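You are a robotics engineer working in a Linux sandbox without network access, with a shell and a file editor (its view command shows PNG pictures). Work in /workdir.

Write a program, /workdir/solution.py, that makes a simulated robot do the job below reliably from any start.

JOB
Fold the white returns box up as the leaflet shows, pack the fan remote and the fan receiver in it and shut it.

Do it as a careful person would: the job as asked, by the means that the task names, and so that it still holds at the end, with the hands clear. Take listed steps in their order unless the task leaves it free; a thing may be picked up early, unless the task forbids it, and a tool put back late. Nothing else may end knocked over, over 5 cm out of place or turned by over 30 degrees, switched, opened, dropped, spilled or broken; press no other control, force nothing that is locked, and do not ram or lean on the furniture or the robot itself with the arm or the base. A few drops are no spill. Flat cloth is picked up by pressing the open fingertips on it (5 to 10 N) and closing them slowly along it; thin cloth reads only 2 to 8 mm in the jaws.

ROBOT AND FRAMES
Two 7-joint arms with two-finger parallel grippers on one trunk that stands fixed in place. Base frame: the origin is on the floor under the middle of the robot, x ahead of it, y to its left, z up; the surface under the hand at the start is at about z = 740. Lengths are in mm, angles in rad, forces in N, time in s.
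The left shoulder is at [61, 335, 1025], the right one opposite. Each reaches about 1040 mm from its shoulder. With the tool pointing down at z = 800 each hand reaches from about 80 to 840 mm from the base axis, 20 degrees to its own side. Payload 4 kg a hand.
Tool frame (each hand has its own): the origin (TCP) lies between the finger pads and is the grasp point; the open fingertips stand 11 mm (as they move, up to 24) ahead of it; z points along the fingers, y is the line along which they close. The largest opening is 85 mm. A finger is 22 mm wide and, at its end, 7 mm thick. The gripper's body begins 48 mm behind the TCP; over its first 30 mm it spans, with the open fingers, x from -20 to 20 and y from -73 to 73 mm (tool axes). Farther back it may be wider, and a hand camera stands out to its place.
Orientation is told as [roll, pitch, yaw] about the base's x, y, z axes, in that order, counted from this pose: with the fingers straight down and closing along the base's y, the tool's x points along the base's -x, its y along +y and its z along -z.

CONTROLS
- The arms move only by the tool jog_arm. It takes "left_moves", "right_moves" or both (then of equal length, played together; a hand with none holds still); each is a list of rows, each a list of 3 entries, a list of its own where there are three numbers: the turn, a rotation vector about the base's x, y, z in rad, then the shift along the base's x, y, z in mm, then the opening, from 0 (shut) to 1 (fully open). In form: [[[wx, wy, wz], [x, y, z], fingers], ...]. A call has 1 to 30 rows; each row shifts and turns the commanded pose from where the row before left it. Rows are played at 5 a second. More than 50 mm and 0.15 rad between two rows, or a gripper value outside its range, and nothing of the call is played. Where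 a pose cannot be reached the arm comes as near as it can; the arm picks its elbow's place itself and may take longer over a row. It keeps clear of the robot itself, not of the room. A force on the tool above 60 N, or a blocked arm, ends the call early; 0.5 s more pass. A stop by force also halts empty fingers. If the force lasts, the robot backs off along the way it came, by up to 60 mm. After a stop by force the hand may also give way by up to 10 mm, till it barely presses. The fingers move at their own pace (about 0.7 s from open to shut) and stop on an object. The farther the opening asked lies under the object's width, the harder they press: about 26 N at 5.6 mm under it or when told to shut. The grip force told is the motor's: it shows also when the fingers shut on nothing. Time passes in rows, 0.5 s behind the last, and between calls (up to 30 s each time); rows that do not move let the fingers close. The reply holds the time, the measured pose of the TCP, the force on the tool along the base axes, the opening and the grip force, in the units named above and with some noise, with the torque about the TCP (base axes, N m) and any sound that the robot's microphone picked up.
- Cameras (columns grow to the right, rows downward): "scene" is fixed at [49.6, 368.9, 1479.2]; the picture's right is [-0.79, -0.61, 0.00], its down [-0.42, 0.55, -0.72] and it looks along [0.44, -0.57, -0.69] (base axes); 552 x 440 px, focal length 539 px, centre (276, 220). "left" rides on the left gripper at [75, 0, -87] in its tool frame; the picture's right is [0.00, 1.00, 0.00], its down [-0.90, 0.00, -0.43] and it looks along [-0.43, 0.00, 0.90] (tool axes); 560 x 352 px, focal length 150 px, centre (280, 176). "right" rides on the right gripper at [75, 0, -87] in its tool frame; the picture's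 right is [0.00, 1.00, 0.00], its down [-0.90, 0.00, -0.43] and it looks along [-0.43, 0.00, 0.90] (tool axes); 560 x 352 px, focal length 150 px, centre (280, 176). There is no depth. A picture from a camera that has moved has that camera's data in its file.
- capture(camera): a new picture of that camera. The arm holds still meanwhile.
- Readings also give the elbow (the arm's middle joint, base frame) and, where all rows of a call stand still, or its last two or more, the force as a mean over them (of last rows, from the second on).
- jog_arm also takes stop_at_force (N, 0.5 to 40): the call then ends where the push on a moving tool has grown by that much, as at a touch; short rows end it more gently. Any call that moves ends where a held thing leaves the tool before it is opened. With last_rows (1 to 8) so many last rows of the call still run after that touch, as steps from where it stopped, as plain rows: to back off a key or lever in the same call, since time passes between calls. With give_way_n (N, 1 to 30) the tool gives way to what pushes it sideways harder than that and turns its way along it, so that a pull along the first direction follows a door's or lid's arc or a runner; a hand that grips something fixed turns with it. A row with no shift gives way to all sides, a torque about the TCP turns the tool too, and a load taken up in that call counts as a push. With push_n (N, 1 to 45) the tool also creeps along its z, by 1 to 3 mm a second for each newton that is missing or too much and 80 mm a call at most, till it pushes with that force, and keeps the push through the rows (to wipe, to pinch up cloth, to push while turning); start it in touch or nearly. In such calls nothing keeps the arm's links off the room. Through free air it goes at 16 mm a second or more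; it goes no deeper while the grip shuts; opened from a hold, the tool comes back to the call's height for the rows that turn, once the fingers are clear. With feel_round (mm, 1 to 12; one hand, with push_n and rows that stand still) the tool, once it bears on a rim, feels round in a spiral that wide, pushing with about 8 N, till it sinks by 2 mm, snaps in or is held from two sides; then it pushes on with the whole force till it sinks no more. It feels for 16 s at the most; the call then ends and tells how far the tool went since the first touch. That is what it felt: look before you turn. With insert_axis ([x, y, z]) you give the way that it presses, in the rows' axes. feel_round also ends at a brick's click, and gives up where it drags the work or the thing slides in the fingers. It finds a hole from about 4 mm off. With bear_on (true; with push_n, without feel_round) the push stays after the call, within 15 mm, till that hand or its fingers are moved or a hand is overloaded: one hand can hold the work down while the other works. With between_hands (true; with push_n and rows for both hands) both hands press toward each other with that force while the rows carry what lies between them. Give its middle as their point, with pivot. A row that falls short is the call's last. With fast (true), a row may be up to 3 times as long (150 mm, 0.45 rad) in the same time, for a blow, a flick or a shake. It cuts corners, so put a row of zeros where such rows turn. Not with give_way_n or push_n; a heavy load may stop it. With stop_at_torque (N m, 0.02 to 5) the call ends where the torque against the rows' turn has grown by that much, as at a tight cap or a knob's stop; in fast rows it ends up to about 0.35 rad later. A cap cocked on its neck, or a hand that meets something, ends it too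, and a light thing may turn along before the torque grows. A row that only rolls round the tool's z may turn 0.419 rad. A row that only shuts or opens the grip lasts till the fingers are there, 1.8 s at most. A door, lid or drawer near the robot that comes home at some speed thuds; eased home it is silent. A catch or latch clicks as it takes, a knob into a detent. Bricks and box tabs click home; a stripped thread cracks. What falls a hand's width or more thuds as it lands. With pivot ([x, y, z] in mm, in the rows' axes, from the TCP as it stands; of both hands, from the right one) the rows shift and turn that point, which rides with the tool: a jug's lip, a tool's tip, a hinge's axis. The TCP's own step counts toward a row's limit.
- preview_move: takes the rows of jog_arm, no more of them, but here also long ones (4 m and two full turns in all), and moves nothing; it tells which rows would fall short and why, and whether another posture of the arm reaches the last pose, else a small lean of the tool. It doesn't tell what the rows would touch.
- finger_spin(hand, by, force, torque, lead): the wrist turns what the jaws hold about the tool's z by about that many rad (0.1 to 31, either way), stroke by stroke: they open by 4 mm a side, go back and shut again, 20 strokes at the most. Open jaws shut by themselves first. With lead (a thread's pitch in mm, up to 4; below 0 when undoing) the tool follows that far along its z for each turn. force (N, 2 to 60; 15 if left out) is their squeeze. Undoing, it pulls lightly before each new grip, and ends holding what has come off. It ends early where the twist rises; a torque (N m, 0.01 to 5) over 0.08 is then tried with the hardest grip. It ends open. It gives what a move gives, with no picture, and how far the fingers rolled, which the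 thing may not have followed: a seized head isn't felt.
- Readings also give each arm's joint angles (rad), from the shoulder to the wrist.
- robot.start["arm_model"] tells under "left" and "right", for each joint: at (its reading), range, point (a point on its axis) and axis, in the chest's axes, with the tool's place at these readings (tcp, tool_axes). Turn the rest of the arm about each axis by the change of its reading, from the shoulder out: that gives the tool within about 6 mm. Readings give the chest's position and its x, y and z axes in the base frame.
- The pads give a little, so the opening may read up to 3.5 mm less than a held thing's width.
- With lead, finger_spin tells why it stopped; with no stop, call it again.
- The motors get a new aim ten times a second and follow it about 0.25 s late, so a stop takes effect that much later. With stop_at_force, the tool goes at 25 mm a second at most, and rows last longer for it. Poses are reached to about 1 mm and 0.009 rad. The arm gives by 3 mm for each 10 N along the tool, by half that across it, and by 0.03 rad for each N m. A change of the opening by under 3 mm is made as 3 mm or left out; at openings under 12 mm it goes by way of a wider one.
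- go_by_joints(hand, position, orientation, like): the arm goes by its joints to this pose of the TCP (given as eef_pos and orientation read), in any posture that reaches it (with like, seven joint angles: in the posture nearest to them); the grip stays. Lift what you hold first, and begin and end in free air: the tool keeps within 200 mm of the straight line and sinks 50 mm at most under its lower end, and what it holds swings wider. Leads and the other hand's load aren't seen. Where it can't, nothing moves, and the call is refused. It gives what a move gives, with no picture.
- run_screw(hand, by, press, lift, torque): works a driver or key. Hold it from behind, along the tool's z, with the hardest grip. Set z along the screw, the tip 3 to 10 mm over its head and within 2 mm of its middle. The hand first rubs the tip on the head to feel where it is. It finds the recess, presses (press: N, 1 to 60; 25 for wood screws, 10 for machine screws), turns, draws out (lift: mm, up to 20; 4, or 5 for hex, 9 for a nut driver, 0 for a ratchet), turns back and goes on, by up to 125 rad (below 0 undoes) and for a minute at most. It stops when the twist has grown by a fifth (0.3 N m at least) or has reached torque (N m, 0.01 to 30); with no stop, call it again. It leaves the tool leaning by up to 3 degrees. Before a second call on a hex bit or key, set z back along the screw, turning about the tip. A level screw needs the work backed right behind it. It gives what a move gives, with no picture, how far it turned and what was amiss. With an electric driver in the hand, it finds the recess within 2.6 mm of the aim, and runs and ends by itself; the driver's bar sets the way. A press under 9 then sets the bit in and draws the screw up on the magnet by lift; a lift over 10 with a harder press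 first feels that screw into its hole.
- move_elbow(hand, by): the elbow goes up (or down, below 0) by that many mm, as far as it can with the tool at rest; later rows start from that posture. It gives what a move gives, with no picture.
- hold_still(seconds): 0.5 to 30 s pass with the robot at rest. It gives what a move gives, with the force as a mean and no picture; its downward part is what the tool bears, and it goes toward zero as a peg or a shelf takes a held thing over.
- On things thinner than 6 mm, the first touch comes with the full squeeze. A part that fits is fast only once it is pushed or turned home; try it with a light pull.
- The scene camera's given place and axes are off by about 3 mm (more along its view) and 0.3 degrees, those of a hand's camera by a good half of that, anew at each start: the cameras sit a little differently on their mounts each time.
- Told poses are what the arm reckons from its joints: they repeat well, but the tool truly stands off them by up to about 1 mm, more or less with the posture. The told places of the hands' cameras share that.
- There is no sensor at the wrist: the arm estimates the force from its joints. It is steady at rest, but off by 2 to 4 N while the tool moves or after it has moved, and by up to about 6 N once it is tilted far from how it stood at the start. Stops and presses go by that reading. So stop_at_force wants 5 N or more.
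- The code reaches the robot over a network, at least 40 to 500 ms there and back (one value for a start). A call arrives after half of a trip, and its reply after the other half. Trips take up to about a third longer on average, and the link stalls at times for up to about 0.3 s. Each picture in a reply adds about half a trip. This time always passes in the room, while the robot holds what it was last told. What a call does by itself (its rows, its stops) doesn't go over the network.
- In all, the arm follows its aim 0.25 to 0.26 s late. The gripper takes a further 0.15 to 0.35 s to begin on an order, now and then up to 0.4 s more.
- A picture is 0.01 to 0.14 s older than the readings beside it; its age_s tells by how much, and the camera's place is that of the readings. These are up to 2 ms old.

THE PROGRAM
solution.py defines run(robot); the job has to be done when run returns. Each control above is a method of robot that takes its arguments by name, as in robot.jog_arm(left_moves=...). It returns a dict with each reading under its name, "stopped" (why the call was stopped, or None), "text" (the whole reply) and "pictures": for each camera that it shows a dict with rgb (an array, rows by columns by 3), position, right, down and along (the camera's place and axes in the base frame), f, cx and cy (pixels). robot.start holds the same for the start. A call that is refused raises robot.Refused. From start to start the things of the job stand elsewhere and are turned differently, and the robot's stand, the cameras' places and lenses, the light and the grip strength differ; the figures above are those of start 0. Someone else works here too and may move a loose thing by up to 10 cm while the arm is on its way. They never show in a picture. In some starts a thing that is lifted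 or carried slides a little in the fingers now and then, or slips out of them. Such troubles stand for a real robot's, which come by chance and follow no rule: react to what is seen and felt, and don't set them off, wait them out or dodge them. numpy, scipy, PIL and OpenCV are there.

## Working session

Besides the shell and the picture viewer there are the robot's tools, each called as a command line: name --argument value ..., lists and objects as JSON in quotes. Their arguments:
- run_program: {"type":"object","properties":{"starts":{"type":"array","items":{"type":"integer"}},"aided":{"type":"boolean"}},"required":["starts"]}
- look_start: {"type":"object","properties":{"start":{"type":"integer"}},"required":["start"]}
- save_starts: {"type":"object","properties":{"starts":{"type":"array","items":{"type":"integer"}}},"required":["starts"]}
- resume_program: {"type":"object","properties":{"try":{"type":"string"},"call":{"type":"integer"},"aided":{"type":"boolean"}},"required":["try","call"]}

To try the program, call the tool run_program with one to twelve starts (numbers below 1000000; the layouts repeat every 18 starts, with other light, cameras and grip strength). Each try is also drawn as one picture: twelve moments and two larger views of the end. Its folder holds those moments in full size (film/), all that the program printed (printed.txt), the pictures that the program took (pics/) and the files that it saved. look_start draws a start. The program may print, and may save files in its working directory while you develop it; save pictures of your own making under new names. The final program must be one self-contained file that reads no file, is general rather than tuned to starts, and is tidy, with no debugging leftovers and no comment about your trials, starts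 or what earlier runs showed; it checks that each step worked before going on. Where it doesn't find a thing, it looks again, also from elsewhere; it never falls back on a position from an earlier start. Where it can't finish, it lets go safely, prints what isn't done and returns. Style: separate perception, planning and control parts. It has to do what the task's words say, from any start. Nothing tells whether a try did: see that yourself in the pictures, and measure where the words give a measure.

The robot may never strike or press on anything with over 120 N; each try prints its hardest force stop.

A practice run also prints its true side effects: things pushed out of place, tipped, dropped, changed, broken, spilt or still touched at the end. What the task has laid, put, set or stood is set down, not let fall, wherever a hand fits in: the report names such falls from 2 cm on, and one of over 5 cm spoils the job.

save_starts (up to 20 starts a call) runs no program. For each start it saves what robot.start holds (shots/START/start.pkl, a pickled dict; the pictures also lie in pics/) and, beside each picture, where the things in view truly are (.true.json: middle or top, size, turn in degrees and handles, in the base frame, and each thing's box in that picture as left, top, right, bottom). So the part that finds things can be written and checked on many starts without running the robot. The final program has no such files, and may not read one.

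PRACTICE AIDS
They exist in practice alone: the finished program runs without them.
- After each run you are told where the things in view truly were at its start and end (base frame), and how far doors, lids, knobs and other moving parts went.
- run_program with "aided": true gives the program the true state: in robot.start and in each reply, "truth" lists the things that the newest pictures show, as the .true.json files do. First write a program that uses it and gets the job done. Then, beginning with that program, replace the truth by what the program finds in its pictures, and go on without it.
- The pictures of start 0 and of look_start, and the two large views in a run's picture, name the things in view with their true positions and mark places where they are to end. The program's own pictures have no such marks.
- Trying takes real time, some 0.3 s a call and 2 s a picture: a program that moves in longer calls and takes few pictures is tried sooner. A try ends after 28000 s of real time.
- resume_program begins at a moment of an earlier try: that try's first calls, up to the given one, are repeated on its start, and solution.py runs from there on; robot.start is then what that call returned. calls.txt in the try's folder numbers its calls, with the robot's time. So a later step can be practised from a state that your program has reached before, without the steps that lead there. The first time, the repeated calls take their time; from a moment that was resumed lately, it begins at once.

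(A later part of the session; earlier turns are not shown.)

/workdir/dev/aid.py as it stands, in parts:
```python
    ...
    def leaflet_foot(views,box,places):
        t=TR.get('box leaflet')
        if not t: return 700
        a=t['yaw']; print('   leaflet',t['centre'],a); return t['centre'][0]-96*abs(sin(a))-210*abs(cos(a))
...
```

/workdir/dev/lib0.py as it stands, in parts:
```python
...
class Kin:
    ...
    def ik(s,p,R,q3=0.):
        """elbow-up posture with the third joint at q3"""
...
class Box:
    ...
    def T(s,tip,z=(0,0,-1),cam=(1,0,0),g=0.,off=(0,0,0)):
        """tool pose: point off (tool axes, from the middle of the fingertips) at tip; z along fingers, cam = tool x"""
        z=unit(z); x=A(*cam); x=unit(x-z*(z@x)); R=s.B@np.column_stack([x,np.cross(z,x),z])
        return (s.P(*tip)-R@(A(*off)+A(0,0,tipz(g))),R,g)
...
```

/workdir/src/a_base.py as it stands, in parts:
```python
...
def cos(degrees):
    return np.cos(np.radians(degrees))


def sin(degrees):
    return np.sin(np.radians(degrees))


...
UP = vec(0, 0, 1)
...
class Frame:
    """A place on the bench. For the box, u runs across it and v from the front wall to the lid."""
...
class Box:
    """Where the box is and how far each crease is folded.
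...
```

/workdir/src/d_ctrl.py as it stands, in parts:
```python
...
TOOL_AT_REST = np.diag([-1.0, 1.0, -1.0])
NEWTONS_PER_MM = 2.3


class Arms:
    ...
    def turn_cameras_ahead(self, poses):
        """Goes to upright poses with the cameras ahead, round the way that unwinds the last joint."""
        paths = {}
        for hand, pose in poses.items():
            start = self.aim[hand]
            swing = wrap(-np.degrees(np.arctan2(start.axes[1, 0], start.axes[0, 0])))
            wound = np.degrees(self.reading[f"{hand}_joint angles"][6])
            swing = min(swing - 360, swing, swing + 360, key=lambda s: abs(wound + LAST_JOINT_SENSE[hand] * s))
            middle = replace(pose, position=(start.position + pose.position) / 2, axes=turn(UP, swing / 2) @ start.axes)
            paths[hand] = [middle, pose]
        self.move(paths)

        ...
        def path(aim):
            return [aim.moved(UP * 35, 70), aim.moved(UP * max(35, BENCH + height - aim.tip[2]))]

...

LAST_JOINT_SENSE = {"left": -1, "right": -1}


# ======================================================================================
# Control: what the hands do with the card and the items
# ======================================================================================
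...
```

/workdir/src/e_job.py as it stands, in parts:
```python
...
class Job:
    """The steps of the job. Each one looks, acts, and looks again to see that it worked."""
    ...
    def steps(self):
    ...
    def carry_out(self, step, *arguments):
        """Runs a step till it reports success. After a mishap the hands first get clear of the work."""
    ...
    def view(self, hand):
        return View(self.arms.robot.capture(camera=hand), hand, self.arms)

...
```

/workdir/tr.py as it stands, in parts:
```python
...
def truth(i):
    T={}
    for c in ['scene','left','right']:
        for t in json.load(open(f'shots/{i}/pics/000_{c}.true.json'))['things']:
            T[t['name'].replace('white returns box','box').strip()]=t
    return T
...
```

```bash
cd /workdir; cat dev/lib0.py; cat dev/sk.py
```

```text
import numpy as np, pickle
from scipy.spatial.transform import Rotation as Rot
from PIL import Image
R0=np.diag([-1.,1.,-1.])
H=('left','right')
def A(*x): return np.array(x,float)
def unit(v): v=np.asarray(v,float); return v/np.linalg.norm(v)
def rodr(a,t):
    K=np.array([[0,-a[2],a[1]],[a[2],0,-a[0]],[-a[1],a[0],0]]); return np.eye(3)+np.sin(t)*K+(1-np.cos(t))*K@K
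def rot(axis,deg): return rodr(unit(axis),np.radians(deg))
def rv(R): return Rot.from_matrix(R).as_rotvec()
def cs(d): return np.cos(np.radians(d))
def sn(d): return np.sin(np.radians(d))
def fmt(v,n=1): return '('+' '.join(f'{x:.{n}f}' for x in v)+')'
class Kin:
    def __init__(s,start,h):
        m=start['arm_model'][h]; c=np.array(start['chest position']); C=np.array(start['chest axes']).T
        s.at=np.array(m['at']); s.lo,s.hi=np.array(m['range']).T
        s.pt=np.array(m['point'])@C.T+c; s.ax=np.array(m['axis'])@C.T; s.ax/=np.linalg.norm(s.ax,axis=1)[:,None]
        s.tcp=C@m['tcp']+c; s.R=C@np.array(m['tool_axes']).T
    def fk(s,q):
        R=np.eye(3); t=np.zeros(3); P=[];X=[]
        for i in range(7):
            P.append(R@s.pt[i]+t); X.append(R@s.ax[i])
            Q=rodr(s.ax[i],q[i]-s.at[i]); t=t+R@(s.pt[i]-Q@s.pt[i]); R=R@Q
        return R@s.tcp+t,R@s.R,np.array(P),np.array(X)
    def ik(s,p,R,q3=0.):
        """elbow-up posture with the third joint at q3"""
        w=p-R[:,2]*309.5-s.pt[1]; q=A(np.arctan2(w[1],w[0])*s.ax[0][2],0.5,q3,1.5,0,1.1,0)
        _,Q,_,X=s.fk(q); q[6]=np.arctan2(X[6]@np.cross(Q[:,0],R[:,0]),Q[:,0]@R[:,0])
        free=[0,1,3,4,5,6]
        for _ in range(40):
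            t,Q,P,X=s.fk(q); e=np.r_[(p-t)/300,rv(R@Q.T)]
            if np.abs(e).max()<1e-4: break
            J=np.vstack([np.cross(X,t-P).T/300,X.T])[:,free]
            d=J.T@np.linalg.solve(J@J.T+1e-3*np.eye(6),e); q[free]+=d*min(1,0.5/np.abs(d).max())
        q=(q+np.pi)%(2*np.pi)-np.pi
        return q,(min((q-s.lo).min(),(s.hi-q).min()) if np.abs(e).max()<1e-2 else -9)
class Bot:
    def __init__(s,robot):
        s.r=robot; s.cmd={}; s.g={}; s.truth={}; s.B=np.eye(3); s.n=-1; s.old={}
        s.note(robot.start)
        if 'time' not in robot.start: s.note(robot.hold_still(seconds=0.5))
        m=robot.start if 'arm_model' in robot.start and 'time' in robot.start else MODEL
        s.kin={h:Kin(m,h) for h in H}
        for h in H: s.sync(h); s.g[h]=min(1,s.last[h+'_width']/85)
    def note(s,rep):
        s.n+=1
        if 'time' in rep: s.last=rep
        for x in rep.get('truth') or []: s.truth[x['name'].replace('white returns box','').strip() or 'box']=x
        for l in rep['text'].split('\n'):
            if any(k in l.lower() for k in ('sound','click','heard','short','thud','crack')): print('  >',l[:200])
        return rep
    def pose(s,h): return A(*s.last[h+'_eef_pos']), Rot.from_euler('xyz',s.last[h+'_orientation']).as_matrix()@R0
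    def q(s,h): return A(*s.last[h+'_joint angles'])
    def sync(s,h): s.cmd[h]=s.pose(h)
    def force(s,h): return A(*s.last[h+'_ft_force'])
    def angles(s): return ' '.join(f"{''.join(w[0] for w in k.split()).upper() if k not in ('lid',) else 'LID'}={t['now']:.1f}" for k,t in sorted(s.truth.items()) if 'now' in t and abs(t['now']-s.old.get(k,0))>0.5 and not s.old.update({k:t['now']}))
    def turnpath(s,h,pose):
        p,R,g=pose; p0,Q=s.cmd[h]; q,m=s.kin[h].ik(p,R); q0=s.q(h)
        if m<0.05: print('IK margin',h,m,fmt(q,2))
        ax=np.cross(Q[:,2],R[:,2]); sw=ax/max(1e-9,np.linalg.norm(ax))*np.arccos(np.clip(Q[:,2]@R[:,2],-1,1))
        D=(Rot.from_rotvec(sw).as_matrix()@Q).T@R; tw=np.arctan2(D[1,0],D[0,0])
        k=s.kin[h]; want=(q[6]-q0[6])*np.sign(k.ax[6]@k.R[:,2]); tw+=2*np.pi*np.round((want-tw)/(2*np.pi))
        return [(p0+(p-p0)*t,Rot.from_rotvec(sw*t).as_matrix()@Q@rodr(A(0,0,1),tw*t),g) for t in np.linspace(0,1,5)[1:]]
    def travel(s,**to): return s.go(**{h:s.turnpath(h,p) for h,p in to.items()},astep=0.145)
    def go(s,left=None,right=None,step=40,astep=0.13,**kw):
        W={h:w for h,w in (('left',left),('right',right)) if w is not None}
        W={h:([w] if isinstance(w,tuple) else w) for h,w in W.items()}
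        rows={h:[] for h in W}; cur={h:s.cmd[h]+(s.g[h],) for h in W}; ends={h:[] for h in W}
        for i in range(max(map(len,W.values()))):
            n=1; seg={}
            for h in W:
                p,R,g=W[h][min(i,len(W[h])-1)]
                p=cur[h][0] if p is None else p; R=cur[h][1] if R is None else R; g=cur[h][2] if g is None else g
                w=rv(R@cur[h][1].T); d=p-cur[h][0]
                n=max(n,int(np.ceil(np.linalg.norm(d)/step)),int(np.ceil(np.linalg.norm(w)/astep))); seg[h]=(w,d,g,cur[h]); cur[h]=(p,R,g)
            for h in W:
                w,d,g,c=seg[h]
                for k in range(1,n+1):
                    rows[h].append([(w/n).tolist(),(d/n).tolist(),float(g)])
                    ends[h].append((c[0]+d*k/n,Rot.from_rotvec(w*k/n).as_matrix()@c[1],g))
        N=len(next(iter(rows.values())))
        for a in range(0,N,30):
            rep=s.note(s.r.jog_arm(**{h+'_moves':rows[h][a:a+30] for h in W},**kw))
            for h in W:
                e=ends[h][min(a+29,N-1)]; s.cmd[h]=e[:2]; s.g[h]=e[2]
            if rep['stopped']:
                print('STOP',rep['stopped'])
                for h in W: s.sync(h)
                break
        for h in W:
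            p,R=s.pose(h)
            if np.linalg.norm(rv(R@s.cmd[h][1].T))>0.09 or np.linalg.norm(p-s.cmd[h][0])>30: s.show('OFF'); print(fmt(s.q(h),2),rep['text'][-500:]); raise SystemExit
        return rep
    def show(s,tag=''):
        out=f"[{tag}] #{s.n}"
        for h in H:
            p,R=s.pose(h); a=np.degrees(np.linalg.norm(rv(R@s.cmd[h][1].T)))
            out+=f" {h[0]}:e{fmt(s.B.T@(p-s.cmd[h][0]),0)}"+(f" a{a:.1f}" if a>1 else "")+f" F{fmt(s.B.T@s.force(h))}"+(f" w{s.last[h+'_width']}" if s.last[h+'_width']>0.5 else "")
        print(out,s.angles())
    def cap(s,c): return s.note(s.r.capture(camera=c))['pictures'][c]
def boxframe(b):
    t=b.truth['box']; B=rot([0,0,1],t['yaw']); b.B=B; return A(t['centre'][0],t['centre'][1],740.),B
def tipz(g): return 11+np.sqrt(57.5**2-(g*85/2-5.7)**2)-44
class Box:
    def __init__(s,o,B): s.o=o; s.B=B
    def P(s,u,v,z): return s.o+s.B@A(u,v,z)
    def T(s,tip,z=(0,0,-1),cam=(1,0,0),g=0.,off=(0,0,0)):
        """tool pose: point off (tool axes, from the middle of the fingertips) at tip; z along fingers, cam = tool x"""
        z=unit(z); x=A(*cam); x=unit(x-z*(z@x)); R=s.B@np.column_stack([x,np.cross(z,x),z])
        return (s.P(*tip)-R@(A(*off)+A(0,0,tipz(g))),R,g)
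MODEL= {'arm_model': {'left': {'at': [0.10297, 0.59079, -0.5791, 1.26711, 0.31765, 1.37061, 2.47872], 'range': [[-3.05433, 3.05433], [-2.19911, 2.19911], [-3.05433, 3.05433], [0.03491, 2.53073], [-3.05433, 3.05433], [-2.04204, 2.04204], [-3.05433, 3.05433]], 'point': [[60.0, 330.0, -128.4], [60.6, 335.3, 0.0], [177.8, 329.6, 174.7], [290.9, 312.6, 351.4], [448.4, 181.5, 312.3], [530.0, 117.3, 291.5], [530.4, 117.1, 124.1]], 'axis': [[0.0, 0.0, -1.0], [0.1028, 0.9947, 0.0], [0.5541, -0.0573, 0.8305], [0.5381, 0.7858, -0.3049], [0.7718, -0.6048, -0.1965], [0.617, 0.7869, 0.0015], [0.0029, -0.0003, -1.0]], 'slides': [False, False, False, False, False, False, False], 'tcp': [530.8, 117.1, -18.0], 'tool_axes': [[-1.0, 0.0021, -0.0029], [0.0021, 1.0, -0.0003], [0.0029, -0.0003, -1.0]]}, 'right': {'at': [-0.70215, 0.57055, -1.32436, 1.58668, 0.55781, 1.42471, 2.47069], 'range': [[-3.05433, 3.05433], [-2.19911, 2.19911], [-3.05433, 3.05433], [0.03491, 2.53073], [-3.05433, 3.05433], [-2.04204, 2.04204], [-3.05433, 3.05433]], 'point': [[60.0, -330.0, -128.4], [56.5, -334.1, 0.0], [139.1, -412.4, 177.1], [222.9, -481.2, 357.5], [381.8, -348.8, 330.6], [463.9, -283.8, 315.2], [463.9, -283.6, 147.8]], 'axis': [[0.0, 0.0, 1.0], [0.6459, 0.7634, 0.0], [-0.4123, 0.3488, -0.8416], [-0.4655, 0.7134, 0.5237], [-0.7765, -0.6132, 0.145], [-0.6197, 0.7848, 0.0], [-0.0005, -0.0004, 1.0]], 'slides': [False, False, False, False, False, False, False], 'tcp': [464.0, -283.5, 5.7], 'tool_axes': [[-1.0, 0.0026, -0.0005], [0.0026, 1.0, 0.0004], [0.0005, 0.0004, -1.0]]}}, 'chest position': [-0.1, -0.0, 1024.7], 'chest axes': [[1.0, -0.0004, 0.0], [0.0004, 1.0, 0.0], [0.0, 0.0, 1.0]]}
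UP=A(0,0,1); DN=A(0,0,-1)
OUT={'left':A(0,-1,0),'right':A(0,1,0)}; CX=(-1,0,0)
def play(b,left=None,right=None,**kw):
    Wp={h:w for h,w in (('left',left),('right',right)) if w is not None}
    Wp={h:([w] if isinstance(w,tuple) else w) for h,w in Wp.items()}
    out={h:[] for h in Wp}; cur={h:b.cmd[h]+(b.g[h],) for h in Wp}
    for i in range(max(map(len,Wp.values()))):
        n=1; seg={}
        for h in Wp:
            w=Wp[h][min(i,len(Wp[h])-1)]; sp=w[3] if len(w)>3 else 200
            r=rv(w[1]@cur[h][1].T); d=w[0]-cur[h][0]
            n=max(n,int(np.ceil(np.linalg.norm(d)*5/sp-1e-6)),int(np.ceil(np.linalg.norm(r)/0.145))); seg[h]=(r,d,cur[h],w[2]); cur[h]=w[:3]
        for h,(r,d,c,g) in seg.items():
            out[h]+=[(c[0]+d*k/n,Rot.from_rotvec(r*k/n).as_matrix()@c[1],g) for k in range(1,n+1)]
    return b.go(step=49.9,astep=0.1499,**out,**kw)
def tool(tip,z=DN,cam=(1,0,0),g=0.,off=(0,0,0),speed=200):
    z=unit(z); x=A(*cam); x=unit(x-z*(z@x)); R=np.column_stack([x,np.cross(z,x),z])
    return (A(*tip)-R@(A(*off)+A(0,0,tipz(g))),R,g,speed)
def BT(X,tip,z=DN,cam=(1,0,0),g=0.,off=(0,0,0),speed=200): return tool(X.P(*tip),X.B@A(*z),X.B@A(*cam),g,off,speed)
def up(pose,dz,speed=200): return (pose[0]+UP*dz,pose[1],pose[2],speed)
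def rise(b,h,z,speed=200):
    p,R=b.cmd[h]; return (A(p[0],p[1],max(p[2],740+z)),R,b.g[h],speed)
def see(b):
    if 'box' not in b.truth: b.cap('scene')
    t=b.truth; c=A(*t['box']['centre']); yaw=t['box']['yaw']
    ps=[x for k,x in t.items() if k in ('front wall','back wall') and 'pivot' in x]
    b.B=rot(UP,yaw); return Box(A(c[0],c[1],740),b.B)
def lean(d,deg): return -A(*d)*sn(deg)+DN*cs(deg)
def wait(b,s): b.note(b.r.hold_still(seconds=s))
def hover(b,**to):
    """go to a free-air pose and take the measured pose as the commanded one"""
    play(b,**{h:(b.turnpath(h,p[0][:3])+list(p[1:]) if isinstance(p,list) else b.turnpath(h,p[:3])) for h,p in to.items()})
    for h in to: b.sync(h)
def move_item(b,h,c,yaw,width,to,toyaw):
    best=max((b.kin[h].ik(*tool((c[0],c[1],745),cam=(cs(a),sn(a),0),g=.8)[:2])[1].clip(-9,.4)+b.kin[h].ik(*tool((to[0],to[1],745),cam=(cs(e),sn(e),0),g=.8)[:2])[1].clip(-9,.4)-abs((a-e+180)%360-180)/900,a,e) for a in (yaw,yaw+180) for e in (toyaw,toyaw+180))
    _,a,e=best; g=(width-8)/85; go=(width+24)/85
    at=tool((c[0],c[1],745),cam=(cs(a),sn(a),0),g=g); end=tool((to[0],to[1],745),cam=(cs(e),sn(e),0),g=g)
    G=lambda p,g:(p[0],p[1],g,p[3])
    play(b,**{h:b.turnpath(h,G(up(at,60),go)[:3])+[G(up(at,0,120),go),at,at,at]}); b.show('grip')
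    play(b,**{h:[up(at,25,80)]})
    play(b,**{h:b.turnpath(h,up(end,25)[:3])+[up(end,0,60),G(end,go),G(end,go),G(up(end,120),go)]})
def drag(b,X,Y):
    pts={'left':(0,-100),'right':(0,170)}
    def pose(F,h,z,speed=200): return BT(F,pts[h]+(z,),lean(OUT[h],10),CX,speed=speed)
    hover(b,**{h:[pose(X,h,120),pose(X,h,20)] for h in H})
    r=rv(Y.B@X.B.T); c0=X.P(0,50,0); c1=Y.P(0,50,0); Fs=[]
    for t in np.linspace(0,1,7)[1:]:
        B=Rot.from_rotvec(r*t).as_matrix()@X.B; Fs.append(Box(c0+(c1-c0)*t-B@A(0,50,0),B))
    play(b,**{h:[pose(X,h,-2,50)]+[pose(F,h,-2,100) for F in Fs]+[pose(Y,h,-2)] for h in H}); b.show('dragged')
    play(b,**{h:[pose(Y,h,20,80),pose(Y,h,100)] for h in H})
def hold_pose(X,h,u,v,z,speed=200,tilt=25): return BT(X,(u,v,z),lean(OUT[h],tilt),CX,speed=speed)
def hold(b,h,X,u,v,depth=20,**k):
    hover(b,**{h:[hold_pose(X,h,u,v,90,**k),hold_pose(X,h,u,v,18,**k)]})
    play(b,**{h:hold_pose(X,h,u,v,7-depth,50,**k)}); b.show('hold')
def unhold(b,h,z=120):
    p,R=b.cmd[h]; play(b,**{h:[(p+UP*30,R,b.g[h],80),(p+UP*z,R,b.g[h],200)]}); b.sync(h)
OTHER={'left':'right','right':'left'}
def shifted(b,X,h,ref):
    d=(b.pose(h)[0]-ref)*A(1.15,1.15,0); return Box(X.o+d,X.B)
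def brace(b,h,d):
    p,R=b.cmd[h]; return (p+d,R,b.g[h],200)
def side_fold(b,h,X,su,hinge,v,L,amax,secs,pre=13):
    k=OTHER[h]; ref=b.pose(k)[0]; out=X.B@A(su,0,0)
    F=lambda s,z,speed: BT(X,(su*(hinge+s),v,z),lean((su,0,0),4),OUT[h],g=1.,off=(0,su*42.5*OUT[h][1],0),speed=speed)
    hover(b,**{h:[F(L+7,80,200),F(L+7,10,200)]})
    k0=brace(b,k,0); k1=brace(b,k,out*5)
    play(b,**{h:[F(L+6,-1,40),F(L-pre,-1,30)]+[F((L-pre)*cs(a),(L-pre)*sn(a),16) for a in (10,22,35,48)],k:[k0,k1]}); b.show('pried')
    play(b,**{h:[F(L+5,22,60),F(L+5,2,80)],k:[k0]}); X=shifted(b,X,k,ref); b.show('gap '+fmt(X.o-b.truth['box']['centre']))
    r=L-11
    arc=lambda a,speed: F(r*cs(a)+1.5*sn(a),1.5+r*sn(a)-1.5*cs(a),speed)
    p=[F(r,2,40)]+[arc(a,35) for a in (15,30,45)]+[arc(a,60) for a in np.linspace(62,amax,6)]
    play(b,**{h:p}); b.show('folded')
    if secs: wait(b,secs)
    play(b,**{h:[arc(a,90) for a in np.linspace(amax,90,4)[1:]]+[F(30,r,90),F(30,80,200)]}); b.show('released')
def ear_fold(b,h,X,su,sv,amax=178,r=44,secs=0):
    hinge=A(su*89,sv*73.2,0)
    def F(a,z=13,speed=110):
        d=A(-su*sn(a),sv*cs(a),0); m=A(-su*cs(a),-sv*sn(a),0)
        t=8*np.clip(1-a/120,0,1)
        return BT(X,hinge+d*r-m*(1.5+11*abs(m[0])+10*abs(m[1]))+UP*z,A(-su*sn(t),-sv*0.27,-1),CX,speed=speed)
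    play(b,**{h:b.turnpath(h,F(-35,85)[:3])+[F(-35,speed=200)]+[F(a) for a in np.linspace(0,amax,9)]+[F(amax)]}); b.show('ear')
    if secs: wait(b,secs)
    play(b,**{h:[F(a) for a in np.linspace(amax,60,6)[1:]]+[F(60,85,200)]}); b.show('released')
def nudge(b,h,X,su,v):
    F=lambda u,z,speed: BT(X,(su*u,v,z),lean(OUT[h],15),CX,off=(11*su,0,0),speed=speed)
    play(b,**{h:b.turnpath(h,F(122,85,200)[:3])+[F(122,36,200),F(84,36,70)]}); b.show('nudge')
    play(b,**{h:[F(110,36,100),F(110,85,200)]}); b.show('released')
def front_up(b,X,pre=12):
    h,k='left','right'; ref=b.pose(k)[0]; w=50
    O=lambda v,z,speed,t=5: BT(X,(0,v,z),lean((0,-1,0),t),CX,g=w/85,off=(0,-w/2,0),speed=speed)
    arc=lambda r,a,speed,**kw: O(-76.5-r*cs(a),r*sn(a),speed,**kw)
    hover(b,left=[O(-197,80,200),O(-197,10,200)])
    k0=brace(b,k,0); k1=brace(b,k,X.B@A(0,-4,0)); r=56-pre
    play(b,left=[O(-196,-1,40),O(-189+pre,-1,30)],right=[k0,k1]); b.show('pre')
    play(b,left=[O(-133-r*cs(a),r*sn(a),16) for a in (10,22)]); b.show('pried')
    play(b,left=[O(-133-r*cs(a),r*sn(a),20) for a in (35,48,60)]); b.show('pried')
    play(b,left=[arc(87,a,60,t=t) for a,t in ((38,12),(52,20),(68,25),(85,25))],right=k0); b.show('up')
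    top=lambda a,speed=60: O(-73+35*sn(a),56+35*cs(a),speed,25)
    play(b,left=[top(a) for a in (20,45)]); b.show('45')
    play(b,left=[top(a) for a in (70,95,120)]); b.show('120')
    play(b,left=[top(a,90) for a in (90,60,30)]+[O(-130,105,120,25),O(-175,105,200,25)]); b.show('released')
def roll_over(b,X):
    O=lambda v,z,speed,t,w: BT(X,(0,v,z),lean((0,-1,0),t),CX,g=w/85,off=(0,-w/2,0),speed=speed)
    hover(b,left=[O(-195,80,200,35,60),O(-195,34,200,35,60)])
    for p in (O(-140,34,80,35,60),O(-105,34,60,35,60),O(-78,32,60,35,60),O(-78,28,60,24,52),O(-78,23,60,12,43),O(-78,18,60,0,34),O(-78,16,20,0,24),O(-78,14,20,0,16),O(-78,14,20,0,8)):
        play(b,left=p); b.show('roll')
    wait(b,1); b.show('wait')
    play(b,left=[O(-90,14,30,0,34),O(-90,100,100,0,34)]); b.show('released')
def T(b,t0): print('t',b.last['time'],round(time.time()-t0),b.truth['box']['centre'],b.truth['box']['yaw'],b.truth['box'].get('tilt'))
import time
def lid_up(b,X,pre=11):
    h,k='right','left'; w=60
    O=lambda v,z,speed,t=5: BT(X,(0,v,z),lean((0,1,0),t),CX,g=w/85,off=(0,w/2,0),speed=speed)
    arc=lambda r,a,speed,**kw: O(76.5+r*cs(a),1.5+r*sn(a),speed,**kw)
    hover(b,right=[O(325,80,200),O(325,10,200)])
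    k0=brace(b,k,0); k1=brace(b,k,X.B@A(0,4,0)); r=44.3-pre
    play(b,right=[O(324,-1,40),O(317-pre,-1,30)],left=[k0,k1]); b.show('pre')
    play(b,right=[O(272.7+r*cs(a),r*sn(a),16) for a in (10,22,35,48)]); b.show('pried')
    play(b,right=[O(325,24,80),O(325,7,120,40),O(281,7,60,40)],left=k0); b.show('under')
    play(b,right=[arc(r,a,80,t=t) for r,a,t in ((200,9,40),(193,20,40))]); b.show('20')
    play(b,right=[arc(r,a,120,t=t) for r,a,t in ((187,36,35),(183,52,30))]); b.show('52')
    play(b,right=[arc(r,a,120,t=t) for r,a,t in ((180,68,20),(180,82,15),(180,90,15))]); b.show('90')
    return arc
def flap_fold(b,X,amax,secs):
    w=40; r=33
    O=lambda v,z,speed,t=5: BT(X,(0,v,z),lean((0,1,0),t),CX,g=w/85,off=(0,w/2,0),speed=speed)
    arc=lambda a,speed: O(272.7+r*cs(a)+1.5*sn(a),1.5+r*sn(a)-1.5*cs(a)+4*np.clip((a-130)/40,0,1),speed,np.interp(a,(0,60,130),(10,10,25)))
    hover(b,right=[O(328,80,200,20),O(328,12,200,20)])
    play(b,right=[O(326,4,60,20),O(272.7+r,4,40,20)]+[arc(a,35) for a in (15,30,45)]+[arc(a,60) for a in np.linspace(62,amax,7)]); b.show('folded')
    if secs: wait(b,secs)
    play(b,right=[arc(a,90) for a in np.linspace(amax,90,4)[1:]]+[O(300,r,90,15),O(300,90,200,15)]); b.show('released')
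def close_lid(b,X):
    Rr=lambda v,z,t,speed=120: BT(X,(0,v,z),lean((0,1,0),t),OUT['right'],off=(-11,0,0),speed=speed)
    L=lambda v,z,t=20,speed=120: BT(X,(0,v,z),lean((0,-1,0),t),OUT['left'],off=(-11,0,0),speed=speed)
    wall=lambda R,a,t: Rr(76.5+R*cs(a)+1.5*sn(a),1.5+R*sn(a)-1.5*cs(a),t)
    lid=lambda e,speed=80,r=85: Rr(76.5-r*cs(e)+1.5*sn(e),54.8+r*sn(e)+1.5*cs(e),25,speed)
    hover(b,left=[L(-95,110),L(-95,30),L(-79,30,speed=60)],right=[wall(260,30,45),wall(240,12,45)]); b.show('ready')
    play(b,right=[wall(*p) for p in ((190,14,45),(185,25,45),(175,40,40),(160,58,35))]); b.show('58')
    play(b,right=[wall(*p) for p in ((145,75,30),(140,88,25))]); b.show('88')
    play(b,right=[lid(70),lid(55)]); b.show('e55')
    for e in (45,35):
        play(b,right=lid(e)); b.show(f'e{e}')
    play(b,left=[L(-115,35),L(-115,63)],right=[lid(35),lid(24)]); b.show('e24')
    play(b,left=[L(-62,63,speed=50)]); b.show('flap')
    play(b,right=lid(14,40)); b.show('e14')
    play(b,left=[L(-100,66),L(-130,120)]); b.show('left off')
    for e in (6,0):
        play(b,right=lid(e,40)); b.show(f'e{e}')
    wait(b,8); b.show('held')
    play(b,right=[lid(5,30),lid(25,60),Rr(10,160,25),Rr(100,260,25)]); b.show('off')
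    wait(b,3); b.show('end')
def tuck(b,X):
    Rr=lambda v,z,t,speed=120: BT(X,(0,v,z),lean((0,1,0),t),OUT['right'],off=(-11,0,0),speed=speed)
    L=lambda v,z,t=18,speed=120: BT(X,(0,v,z),lean((0,-1,0),t),OUT['left'],off=(-11,0,0),speed=speed)
    lid=lambda e,speed=80,r=85: Rr(76.5-r*cs(e)+1.5*sn(e),54.8+r*sn(e)+1.5*cs(e),25,speed)
    def flap(e,f,r=32,speed=50): return L(76.5-143.2*cs(e)-r*cs(f-e)-1.5*sn(f-e),54.8+143.2*sn(e)-r*sn(f-e)+1.5*cs(f-e),speed=speed)
    play(b,left=[L(-125,35),L(-125,135),flap(27,25,36,120)],right=[lid(35),lid(35),lid(27)]); b.show('e27')
    play(b,left=[flap(27,f) for f in (45,65,80)]); b.show('f80')
    play(b,left=[flap(27,f) for f in (95,112)]); b.show('f112')
    play(b,left=[flap(20,110),L(-62,64,speed=40)],right=[lid(20,40),lid(13,40)]); b.show('e13')
    play(b,left=[L(-100,68),L(-130,120)]); b.show('left off')
    for e in (6,0):
        play(b,right=lid(e,40)); b.show(f'e{e}')
    wait(b,8); b.show('held')
    play(b,right=[lid(5,30),lid(25,60),Rr(10,160,25),Rr(100,260,25)]); b.show('off')
    wait(b,10); b.show('later')
def pack(b,X,name,width,u,v,uh):
    t=b.truth[name]; c=A(*t['centre']); a=t['yaw']+90; a=(a+90)%180-90; d=A(cs(a),sn(a),0); c=c+d*(u-uh)
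    g=(width-8)/85; go=(width+24)/85; gr=(width+6)/85
    G=lambda p,g:(p[0],p[1],g,p[3])
    at=tool((c[0],c[1],746),cam=d,g=g); end=BT(X,(uh,v,9),DN,CX,g=g)
    play(b,left=b.turnpath('left',G(up(at,90),go)[:3])+[G(up(at,0,120),go),at,at,at]); b.show('grip')
    play(b,left=[up(at,20,80),up(at,70,150)]); wait(b,1); b.show('lifted')
    play(b,left=b.turnpath('left',up(end,67)[:3])+[up(end,15,100),up(end,0,40)]); b.show('down')
    play(b,left=[G(end,gr),G(end,gr),G(end,gr),G(up(end,25,60),gr),G(up(end,100),gr)]); b.show('up')
    print(X.B.T@(A(*b.truth[name]['centre'])-X.o),b.truth[name]['yaw'],b.truth[name]['tilt'])
def close2(b,X,hold_s=8):
    def V(v,z,t,w=85,speed=120): return BT(X,(0,v,z),lean((0,1,0),t),CX,g=w/85,off=(0,-w/2,0),speed=speed)
    wall=lambda R,a,w=85,t=47: V(76.5+R*cs(a)+7*sn(a),1.5+R*sn(a)-7*cs(a),t,w)
    def lid(e,speed=80):
        r=np.interp(e,(0,13,27,42),(81.5,79.5,77,74.5)); t=min(50,e+7.5); n=1.5+7.5*max(0,sn(e-t))
        return V(76.5-r*cs(e)+n*sn(e),54.8+r*sn(e)+n*cs(e),t,speed=speed)
    L=lambda v,z,t=18,speed=120: BT(X,(0,v,z),lean((0,-1,0),t),OUT['left'],off=(-11,0,0),speed=speed)
    def flap(e,f,r=32,speed=50): return L(76.5-143.2*cs(e)-r*cs(f-e)-1.5*sn(f-e),54.8+143.2*sn(e)-r*sn(f-e)+1.5*cs(f-e),speed=speed)
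    hover(b,left=[L(-95,110),L(-95,30),L(-79,30,speed=60)],right=[V(330,130,45,30),V(310,32,45,30)]); b.show('ready')
    play(b,right=[V(258,32,45,30),wall(180,17,30),wall(175,28,30),wall(165,42),wall(150,58)]); b.show('58')
    play(b,right=[wall(138,75),lid(90),lid(70),lid(55)]); b.show('e55')
    play(b,right=[lid(42),lid(35)]); b.show('e35')
    play(b,left=[L(-125,35),L(-125,135),flap(27,25,36,120)],right=[lid(35),lid(35),lid(27)]); b.show('e27')
    play(b,left=[flap(27,f) for f in (45,65,80)]); b.show('f80')
    play(b,left=[flap(27,f) for f in (95,112)]); b.show('f112')
    play(b,left=[flap(20,110),L(-62,64,speed=40)],right=[lid(20,40),lid(13,40)]); b.show('e13')
    play(b,left=[L(-100,68),L(-130,120)]); b.show('left off')
    for e in (6,0,-3):
        play(b,right=lid(e,40)); b.show(f'e{e}')
    wait(b,hold_s); b.show('held')
    p,R=b.cmd['right']; play(b,right=[(p+X.B@A(0,8,15),R,1.,30),(p+X.B@A(0,60,60),R,1.,60),(p+X.B@A(0,120,200),R,1.,200)]); b.show('off')
    wait(b,10); b.show('later')
```

```bash
cd /workdir; cat tr.py top.py mont.py; ls runs | tail -8; ls runs/038*; ls shots | head -30; python3 -c "
from tr import *
t=truth(0)
import json
print(type(t))
for x in (t if isinstance(t,list) else t.values()): print(x)
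"
```

```text
import json,pickle,numpy as np
def truth(i):
    T={}
    for c in ['scene','left','right']:
        for t in json.load(open(f'shots/{i}/pics/000_{c}.true.json'))['things']:
            T[t['name'].replace('white returns box','box').strip()]=t
    return T
def start(i): return pickle.load(open(f'shots/{i}/start.pkl','rb'))
if __name__=='__main__':
    for i in range(18):
        T=truth(i); s=start(i)
        b=T['box']
        print(i,b['centre'],b['size'],b['yaw'],b['foot_top_z'],'in',T['box inside']['size'],'rem',T['fan remote']['centre'],T['fan remote']['size'],T['fan remote']['yaw'],'rec',T['fan receiver']['centre'],T['fan receiver']['size'],T['fan receiver']['yaw'], s['chest position'], [k for k in T if not k.startswith('box') and not k.startswith('fan')])
    from collections import defaultdict
    D=defaultdict(list)
    for i in range(18):
        T=truth(i); b=T['box']; c=np.array(b['centre'][:2])
        d=np.array(T['box lid flap']['centre'][:2])-np.array(T['box inner wall']['centre'][:2]); v=d/np.linalg.norm(d); u=np.array([v[1],-v[0]])
        for k,t in T.items():
            if not k.startswith('box '): continue
            for f in ['centre','pivot','top','handles']:
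                if f in t:
                    p=np.array(t[f]).reshape(-1)[:2]-c
                    D[k,f].append([p@u,p@v])
    for k,v in D.items():
        print(k,np.mean(v,0).round(1),np.std(v,0).round(1))
from tr import *
import cv2
from PIL import Image
def rect(p,xs,ys,z=740):
    Y,X=np.meshgrid(ys,xs)
    P=np.dstack([X,Y,X*0+z])-np.array(p['position'])
    d=P@np.array(p['along']); x=P@np.array(p['right'])/d*p['f']+p['cx']-.5; y=P@np.array(p['down'])/d*p['f']+p['cy']-.5
    return cv2.remap(p['rgb'],x.astype('f4'),y.astype('f4'),cv2.INTER_LINEAR)
if __name__=='__main__':
    out=[]
    for i in range(18):
        im=rect(start(i)['pictures']['scene'],np.arange(900,150,-2.5),np.arange(500,-800,-2.5)).copy()
        for x in range(200,900,100): cv2.line(im,(0,int((900-x)/2.5)),(520,int((900-x)/2.5)),(255,0,0) if x in(300,600) else (90,90,255),1); cv2.putText(im,str(x),(0,int((900-x)/2.5)),0,.35,(0,255,0))
        for y in range(-600,500,200): cv2.line(im,(int((500-y)/2.5),0),(int((500-y)/2.5),300),(255,0,0) if y==0 else (90,90,255),1)
        cv2.putText(im,str(i),(480,25),0,.8,(0,255,0),2); out.append(im)
    Image.fromarray(np.vstack([np.hstack(out[k:k+3]) for k in range(0,18,3)])).save('v/m.png')
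import sys
from PIL import Image
def mont(files,out,cols=2,scale=1.0):
    ims=[Image.open(f).convert('RGB') for f in files]
    ims=[i.resize((int(i.width*scale),int(i.height*scale)),Image.LANCZOS) for i in ims]
    w=max(i.width for i in ims); h=max(i.height for i in ims)
    W=Image.new('RGB',(w*cols,h*((len(ims)+cols-1)//cols)))
    for k,i in enumerate(ims): W.paste(i,(w*(k%cols),h*(k//cols)))
    W.save(out)
if __name__=='__main__':
    mont(sys.argv[4:],sys.argv[1],int(sys.argv[2]),float(sys.argv[3]))
031_start16
032_start16
033_start16
034_start16
035_start16
036_start16
037_start16
038_start16
calls.txt
film
film.png
pics
printed.txt
solution.py
0
1
10
11
12
13
14
15
16
17
2
3
4
5
6
7
8
9
<class 'dict'>
{'name': 'white returns box', 'centre': [525.0, -221.0, 741.0], 'size': [173.0, 153.0, 3.0], 'yaw': 139.0, 'tilt': 0, 'foot_top_z': [740.0, 743.0], 'box': [260, 115, 347, 199]}
{'name': 'fan remote', 'centre': [618.0, 20.0, 748.0], 'size': [45.0, 120.0, 17.0], 'yaw': 68.0, 'tilt': 0, 'foot_top_z': [740.0, 757.0], 'box': [365, 173, 407, 212]}
{'name': 'white returns box inside', 'top': [524.0, -222.0, 743.0], 'size': [146.0, 116.0], 'yaw': 139.0}
{'name': 'fan receiver', 'centre': [406.0, 103.0, 749.0], 'size': [50.0, 95.0, 18.0], 'yaw': 107.0, 'tilt': 0, 'foot_top_z': [740.0, 758.0], 'box': [432, 87, 470, 138]}
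{'name': 'white returns box back wall', 'centre': [458.0, -299.0, 741.0], 'moves': 'turns', 'axis': [-0.76, 0.65, 0.0], 'pivot': [475.0, -279.0, 741.0], 'now': -0.0, 'shut_open': [90.0, 0.0], 'box': [243, 99, 305, 168]}
{'name': 'white returns box right back ear', 'centre': [372.0, -225.0, 741.0], 'handles': [[361.0, -245.0, 741.0]], 'moves': 'turns', 'axis': [-0.76, 0.65, 0.0], 'pivot': [391.0, -202.0, 741.0], 'now': 0.0, 'shut_open': [90.0, 0.0], 'box': [289, 81, 323, 115]}
{'name': 'white returns box lid', 'centre': [394.0, -374.0, 741.0], 'moves': 'turns', 'axis': [-0.76, 0.65, 0.0], 'pivot': [440.0, -319.0, 741.0], 'now': 0.0, 'shut_open': [90.0, 0.0], 'box': [193, 47, 287, 154]}
{'name': 'white returns box left back ear', 'centre': [544.0, -372.0, 741.0], 'handles': [[521.0, -383.0, 741.0]], 'moves': 'turns', 'axis': [-0.76, 0.65, 0.0], 'pivot': [563.0, -351.0, 741.0], 'now': 0.0, 'shut_open': [90.0, 0.0], 'box': [234, 156, 260, 181]}
{'name': 'white returns box right side', 'centre': [439.0, -147.0, 741.0], 'moves': 'turns', 'axis': [0.65, 0.76, 0.0], 'pivot': [459.0, -165.0, 741.0], 'now': -0.0, 'shut_open': [90.0, 0.0], 'box': [306, 97, 363, 156]}
{'name': 'white returns box left side', 'centre': [611.0, -295.0, 741.0], 'moves': 'turns', 'axis': [-0.65, -0.76, 0.0], 'pivot': [591.0, -277.0, 741.0], 'now': -0.0, 'shut_open': [90.0, 0.0], 'box': [249, 169, 300, 209]}
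{'name': 'white returns box right front ear', 'centre': [506.0, -69.0, 741.0], 'handles': [[524.0, -55.0, 741.0]], 'moves': 'turns', 'axis': [0.76, -0.65, 0.0], 'pivot': [486.0, -91.0, 741.0], 'now': -0.0, 'shut_open': [90.0, 0.0], 'box': [348, 141, 373, 169]}
{'name': 'white returns box right lid wing', 'centre': [314.0, -309.0, 741.0], 'handles': [[293.0, -308.0, 741.0]], 'moves': 'turns', 'axis': [0.65, 0.76, 0.0], 'pivot': [332.0, -320.0, 741.0], 'now': 0.0, 'shut_open': [90.0, 0.0], 'box': [236, 35, 288, 98]}
{'name': 'white returns box left lid wing', 'centre': [469.0, -443.0, 741.0], 'handles': [[474.0, -463.0, 741.0]], 'moves': 'turns', 'axis': [-0.65, -0.76, 0.0], 'pivot': [456.0, -427.0, 741.0], 'now': 0.0, 'shut_open': [90.0, 0.0], 'box': [194, 118, 242, 156]}
{'name': 'white returns box front wall', 'centre': [592.0, -143.0, 741.0], 'moves': 'turns', 'axis': [0.76, -0.65, 0.0], 'pivot': [575.0, -163.0, 741.0], 'now': -0.0, 'shut_open': [90.0, 0.0], 'box': [301, 157, 360, 208]}
{'name': 'white returns box inner wall', 'centre': [631.0, -98.0, 741.0], 'handles': [[643.0, -84.0, 741.0]], 'moves': 'turns', 'axis': [0.76, -0.65, 0.0], 'pivot': [614.0, -117.0, 741.0], 'now': -0.0, 'shut_open': [90.0, 0.0], 'box': [316, 171, 370, 217]}
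{'name': 'white returns box lid flap', 'centre': [333.0, -444.0, 741.0], 'handles': [[323.0, -456.0, 741.0]], 'moves': 'turns', 'axis': [-0.76, 0.65, 0.0], 'pivot': [347.0, -428.0, 741.0], 'now': 0.0, 'shut_open': [90.0, 0.0], 'box': [178, 36, 231, 113]}
```

```bash
cd /workdir; python3 - <<'E'
import re
p='src/d_ctrl.py'; s=open(p).read()
s=s.replace('''

LAST_JOINT_SENSE = {"left": -1, "right": -1}

''','\n')
s=s.replace('''            wound = np.degrees(self.reading[f"{hand}_joint angles"][6])
            swing = min(swing - 360, swing, swing + 360, key=lambda s: abs(wound + LAST_JOINT_SENSE[hand] * s))
''','''            wound = np.degrees(self.reading[f"{hand}_joint angles"][6])
            swing = min(swing - 360, swing, swing + 360, key=lambda s: abs(wound + LAST_JOINT_SENSE[hand] * s))
''')
s=s.replace('NEWTONS_PER_MM = 2.3\n','NEWTONS_PER_MM = 2.3\nLAST_JOINT_SENSE = {"left": -1, "right": 1}\n')
open(p,'w').write(s)
p='src/e_job.py'; s=open(p).read()
s=s.replace('return View(self.arms.robot.capture(camera=hand), hand, self.arms)','return View(self.arms.robot.capture(camera=hand)["pictures"][hand], hand, self.arms.reading)')
open(p,'w').write(s)
E
cat > build.sh <<'E'
#!/bin/bash
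# build.sh aided|dev|final
cd /workdir
S="src/a_base.py $(ls src/b_see.py 2>/dev/null) src/c_plan.py src/d_ctrl.py src/e_job.py"
case $1 in
 aided) cat $S <(echo; echo VISION=False) dev/aid.py $2 > solution.py;;
 dev) cat $S <(echo; echo VISION=True) dev/aid.py $2 > solution.py;;
 final) cat $S > solution.py;;
esac
python3 -m py_compile solution.py && wc -l solution.py
E
chmod +x build.sh; ./build.sh aided
cat > dev/mock.py <<'E'
"""kinematic dry run: perfect robot, vision returns the guess; reports IK margins and time"""
import sys,pickle,numpy as np,types
sys.path.insert(0,'/workdir'); sys.path.insert(0,'/workdir/dev')
from tr import truth,start
from lib0 import Kin
from scipy.spatial.transform import Rotation as Rot
src=''.join(open(f'/workdir/src/{n}.py').read() for n in('a_base','c_plan','d_ctrl','e_job'))
def dry(i,verbose=False):
    M=types.ModuleType('m'); sys.modules['m']=M; exec(compile(src,'sol','exec'),M.__dict__)
    st=start(i); T=truth(i)
    kin={h:Kin(st,h) for h in M.HANDS}; worst={}
    class R:
        class Refused(Exception): pass
        start=st
        def __init__(s):
            s.p={h:np.array(st[h+'_eef_pos'],float) for h in M.HANDS}; s.R={h:Rot.from_euler('xyz',st[h+'_orientation']).as_matrix()@M.TOOL_AT_REST for h in M.HANDS}
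            s.w={h:85. for h in M.HANDS}; s.t=0; s.n=0; s.pics=0; s.step=''
        def rep(s):
            s.n+=1; r={'time':s.t,'stopped':None,'text':'heard: click','pictures':{'left':None,'right':None,'scene':None}}
            for h in M.HANDS:
                r[h+'_eef_pos']=list(s.p[h]); r[h+'_orientation']=list(Rot.from_matrix(s.R[h]@M.TOOL_AT_REST).as_euler('xyz')); r[h+'_width']=s.w[h]; r[h+'_ft_force']=[0,0,30]; r[h+'_joint angles']=st[h+'_joint angles']
            return r
        def jog_arm(s,left_moves=None,right_moves=None,**k):
            for h,rows in(('left',left_moves),('right',right_moves)):
                for w,d,g in rows or []:
                    assert np.linalg.norm(w)<=.15 and np.linalg.norm(d)<=50 and 0<=g<=1,(w,d,g)
                    s.p[h]=s.p[h]+d; s.R[h]=Rot.from_rotvec(w).as_matrix()@s.R[h]; s.w[h]=g*85
                    if round(g*85) in(42,37): s.w[h]+=8
                if rows and s.step!='survey':
                    q,m=kin[h].ik(s.p[h],s.R[h]); key=(s.step,h)
                    if m<worst.get(key,(9,))[0]: worst[key]=(round(m,2),sys._getframe(2).f_code.co_name,s.p[h].round(),q.round(2))
            s.t+=len(left_moves or right_moves)/5+.8; return s.rep()
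        def hold_still(s,seconds): s.t+=seconds+.3; return s.rep()
        def capture(s,camera): s.t+=.5; s.pics+=1; return s.rep()
    r=R(); M.View=lambda *a:None
    M.fit_box=lambda v,b,f:b
    M.find_blank=lambda v:M.Box(M.Frame(*T['box']['centre'][:2],T['box']['yaw']))
    def fi(v,item,floor=0):
        if item in job.places: return job.places[item]
        t=T[item.name]; return M.Frame(*t['centre'][:2],t['yaw']+90)
    M.find_item=fi
    def lf(*a):
        t=T.get('box leaflet')
        return t['centre'][0]-96*abs(M.sin(t['yaw']))-210*abs(M.cos(t['yaw'])) if t else 700
    M.leaflet_foot=lf
    job=M.Job(r)
    for name,*step in job.steps():
        r.step=step[0].__name__; t=r.t
        try: job.carry_out(*step)
        except M.GaveUp as e: print(i,'GAVE UP',name,e)
        if verbose: print(name,round(r.t-t))
    print(i,'t',round(r.t),'calls',r.n,'pics',r.pics,'work',job.work,[(k,v) for k,v in worst.items() if v[0]<0.12])
if __name__=='__main__':
    for i in map(int,sys.argv[1:]): dry(i,len(sys.argv)==2)
E
python3 dev/mock.py 16; python3 dev/mock.py $(seq 0 17)
```

```text
1057 solution.py
find the blank, the leaflet and the things to pack 6
lay the blank ready 56
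fold up the far side 38
fold up the near side 30
fold in the far back ear 10
fold in the near back ear 9
fold in the far front ear 21
fold in the near front ear 9
stand the far side upright 8
stand the near side upright 8
fold up the front wall 19
roll the inner wall over and lock it 37
fold up the back wall 33
fold in the far wing 32
fold in the near wing 22
fold in the flap 11
pack the fan receiver 27
pack the fan remote 21
shut the lid 42
16 t 439 calls 214 pics 39 work Frame(x=470.0, y=10, yaw=180) [(('inner_wall', 'left'), (np.float64(-0.08), 'press', array([489.,  83., 741.]), array([ 0.84,  0.9 ,  0.  ,  2.23,  2.3 ,  0.73, -3.14])))]
0 t 441 calls 214 pics 39 work Frame(x=470.0, y=10, yaw=180) [(('inner_wall', 'left'), (np.float64(-0.08), 'press', array([489.,  83., 741.]), array([ 0.84,  0.9 ,  0.  ,  2.23,  2.3 ,  0.73, -3.13])))]
1 t 442 calls 214 pics 39 work Frame(x=470.0, y=10, yaw=180) [(('inner_wall', 'left'), (np.float64(-0.08), 'press', array([489.,  83., 741.]), array([ 0.84,  0.9 ,  0.  ,  2.23,  2.3 ,  0.73, -3.14])))]
2 t 444 calls 214 pics 39 work Frame(x=427.57492075843857, y=10, yaw=180) [(('inner_wall', 'left'), (np.float64(-0.03), 'lock_front_wall', array([446.,  83., 754.]), array([0.94, 0.86, 0.  , 2.32, 2.24, 0.76, 3.09])))]
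3 t 444 calls 214 pics 39 work Frame(x=424.58499168879064, y=10, yaw=180) [(('inner_wall', 'left'), (np.float64(-0.03), 'lock_front_wall', array([443.,  83., 754.]), array([0.95, 0.86, 0.  , 2.33, 2.24, 0.76, 3.08]))), (('wing', 'right'), (np.float64(0.11), 'raise_and_fold', array([ 334., -216.,  756.]), array([ 0.42,  0.58,  0.  ,  2.42,  0.45,  0.07, -2.44])))]
4 t 443 calls 214 pics 39 work Frame(x=400.0, y=10, yaw=180) [(('ear', 'left'), (np.float64(0.07), 'go', array([272., 114., 777.]), array([ 0.79,  0.51,  0.  ,  2.46,  0.02,  0.03, -0.82]))), (('inner_wall', 'left'), (np.float64(0.03), 'lock_front_wall', array([419.,  83., 754.]), array([1.02, 0.87, 0.  , 2.37, 2.21, 0.79, 3.02]))), (('wing', 'right'), (np.float64(0.04), 'go', array([ 307., -216.,  764.]), array([ 0.47,  0.54,  0.  ,  2.49,  0.73,  0.05, -2.77])))]
5 t 440 calls 214 pics 39 work Frame(x=470.0, y=10, yaw=180) [(('inner_wall', 'left'), (np.float64(-0.08), 'press', array([489.,  83., 741.]), array([ 0.84,  0.9 ,  0.  ,  2.23,  2.3 ,  0.73, -3.13])))]
6 t 441 calls 214 pics 39 work Frame(x=438.7295862986415, y=10, yaw=180) [(('inner_wall', 'left'), (np.float64(-0.06), 'lock_front_wall', array([457.,  83., 754.]), array([0.91, 0.86, 0.  , 2.3 , 2.25, 0.75, 3.11])))]
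7 t 442 calls 214 pics 39 work Frame(x=470.0, y=10, yaw=180) [(('inner_wall', 'left'), (np.float64(-0.08), 'press', array([489.,  83., 741.]), array([ 0.84,  0.9 ,  0.  ,  2.23,  2.3 ,  0.73, -3.14])))]
8 t 423 calls 202 pics 37 work Frame(x=470.0, y=10, yaw=180) [(('inner_wall', 'left'), (np.float64(-0.08), 'press', array([489.,  83., 741.]), array([ 0.84,  0.9 ,  0.  ,  2.23,  2.3 ,  0.73, -3.14])))]
9 t 443 calls 214 pics 39 work Frame(x=447.14101385254264, y=10, yaw=180) [(('inner_wall', 'left'), (np.float64(-0.08), 'lock_front_wall', array([466.,  83., 754.]), array([0.89, 0.86, 0.  , 2.29, 2.26, 0.74, 3.13])))]
10 GAVE UP lay the blank ready there is no room to put the fan receiver aside
10 t 423 calls 205 pics 39 work Frame(x=470.0, y=10, yaw=180) [(('side', 'right'), (np.float64(0.04), 'raise_and_fold', array([ 379., -156.,  756.]), array([ 0.56,  0.64,  0.  ,  2.17,  0.24,  0.32, -3.02]))), (('ear', 'right'), (np.float64(0.03), 'go', array([ 315., -200.,  777.]), array([ 0.53,  0.5 ,  0.  ,  2.5 ,  1.3 ,  0.06, -2.49]))), (('ear', 'left'), (-9, 'go', array([ 645., -194.,  777.]), array([ 0.69,  1.51,  0.  , -0.03, -0.09,  1.72, -0.03]))), (('upright', 'left'), (-9, 'go', array([ 616., -238.,  799.]), array([ 0.69,  1.48,  0.  , -0.02, -0.24,  1.62, -0.06]))), (('back_wall', 'right'), (np.float64(0.05), 'go', array([ 297., -431.,  771.]), array([-0.5 ,  0.52,  0.  ,  2.48, -0.53,  0.15,  0.36]))), (('wing', 'right'), (np.float64(-0.15), 'raise_and_fold', array([ 269., -319.,  756.]), array([ 0.13,  0.58,  0.  ,  2.68, -0.31, -0.18, -2.06]))), (('flap', 'right'), (np.float64(0.04), 'fold_over', array([ 325., -395.,  801.]), array([-0.67,  0.47,  0.  ,  2.49, -1.13,  0.41,  1.1 ]))), (('shut', 'right'), (np.float64(0.04), 'bring_over', array([ 436., -253.,  832.]),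 array([-0.45,  0.71,  0.  ,  2.49, -1.83,  0.89,  1.65])))]
11 t 445 calls 214 pics 39 work Frame(x=470.0, y=10, yaw=180) [(('inner_wall', 'left'), (np.float64(-0.08), 'press', array([489.,  83., 741.]), array([ 0.84,  0.9 ,  0.  ,  2.23,  2.3 ,  0.73, -3.14])))]
12 t 440 calls 214 pics 39 work Frame(x=400.8350324683515, y=10, yaw=180) [(('ear', 'left'), (np.float64(0.07), 'go', array([272., 114., 777.]), array([ 0.79,  0.51,  0.  ,  2.46,  0.02,  0.04, -0.81]))), (('inner_wall', 'left'), (np.float64(0.03), 'lock_front_wall', array([420.,  83., 754.]), array([1.02, 0.87, 0.  , 2.37, 2.21, 0.79, 3.03]))), (('wing', 'right'), (np.float64(0.04), 'go', array([ 308., -216.,  764.]), array([ 0.47,  0.54,  0.  ,  2.49,  0.71,  0.05, -2.74])))]
13 t 420 calls 202 pics 37 work Frame(x=442.9191212047201, y=10, yaw=180) [(('inner_wall', 'left'), (np.float64(-0.07), 'lock_front_wall', array([462.,  83., 754.]), array([0.9 , 0.86, 0.  , 2.3 , 2.26, 0.74, 3.12])))]
14 t 439 calls 214 pics 39 work Frame(x=400.0, y=10, yaw=180) [(('lay_ready', 'right'), (np.float64(-0.05), 'slide_blank', array([ 310., -301.,  761.]), array([-0.08,  0.56,  0.  ,  2.58, -2.04,  0.18,  1.6 ]))), (('ear', 'left'), (np.float64(0.07), 'go', array([272., 114., 777.]), array([ 0.79,  0.5 ,  0.  ,  2.46,  0.02,  0.04, -0.82]))), (('inner_wall', 'left'), (np.float64(0.03), 'lock_front_wall', array([419.,  83., 754.]), array([1.02, 0.87, 0.  , 2.37, 2.21, 0.79, 3.02]))), (('wing', 'right'), (np.float64(0.04), 'go', array([ 307., -216.,  764.]), array([ 0.47,  0.54,  0.  ,  2.49,  0.72,  0.05, -2.76])))]
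15 t 424 calls 202 pics 37 work Frame(x=421.43637525782515, y=10, yaw=180) [(('inner_wall', 'left'), (np.float64(-0.02), 'lock_front_wall', array([440.,  83., 754.]), array([0.96, 0.86, 0.  , 2.34, 2.24, 0.77, 3.07]))), (('wing', 'right'), (np.float64(0.1), 'go', array([ 329., -216.,  764.]), array([ 0.43,  0.55,  0.  ,  2.43,  0.36,  0.09, -2.36])))]
16 t 439 calls 214 pics 39 work Frame(x=470.0, y=10, yaw=180) [(('inner_wall', 'left'), (np.float64(-0.08), 'press', array([489.,  83., 741.]), array([ 0.84,  0.9 ,  0.  ,  2.23,  2.3 ,  0.73, -3.14])))]
17 t 441 calls 214 pics 39 work Frame(x=470.0, y=10, yaw=180) [(('lay_ready', 'right'), (np.float64(0.09), 'slide_blank', array([ 339., -168.,  761.]), array([ 0.51,  0.58,  0.  ,  2.44,  0.16, -0.05, -1.69]))), (('inner_wall', 'left'), (np.float64(-0.08), 'press', array([489.,  83., 741.]), array([ 0.84,  0.9 ,  0.  ,  2.23,  2.3 ,  0.73, -3.14])))]
```

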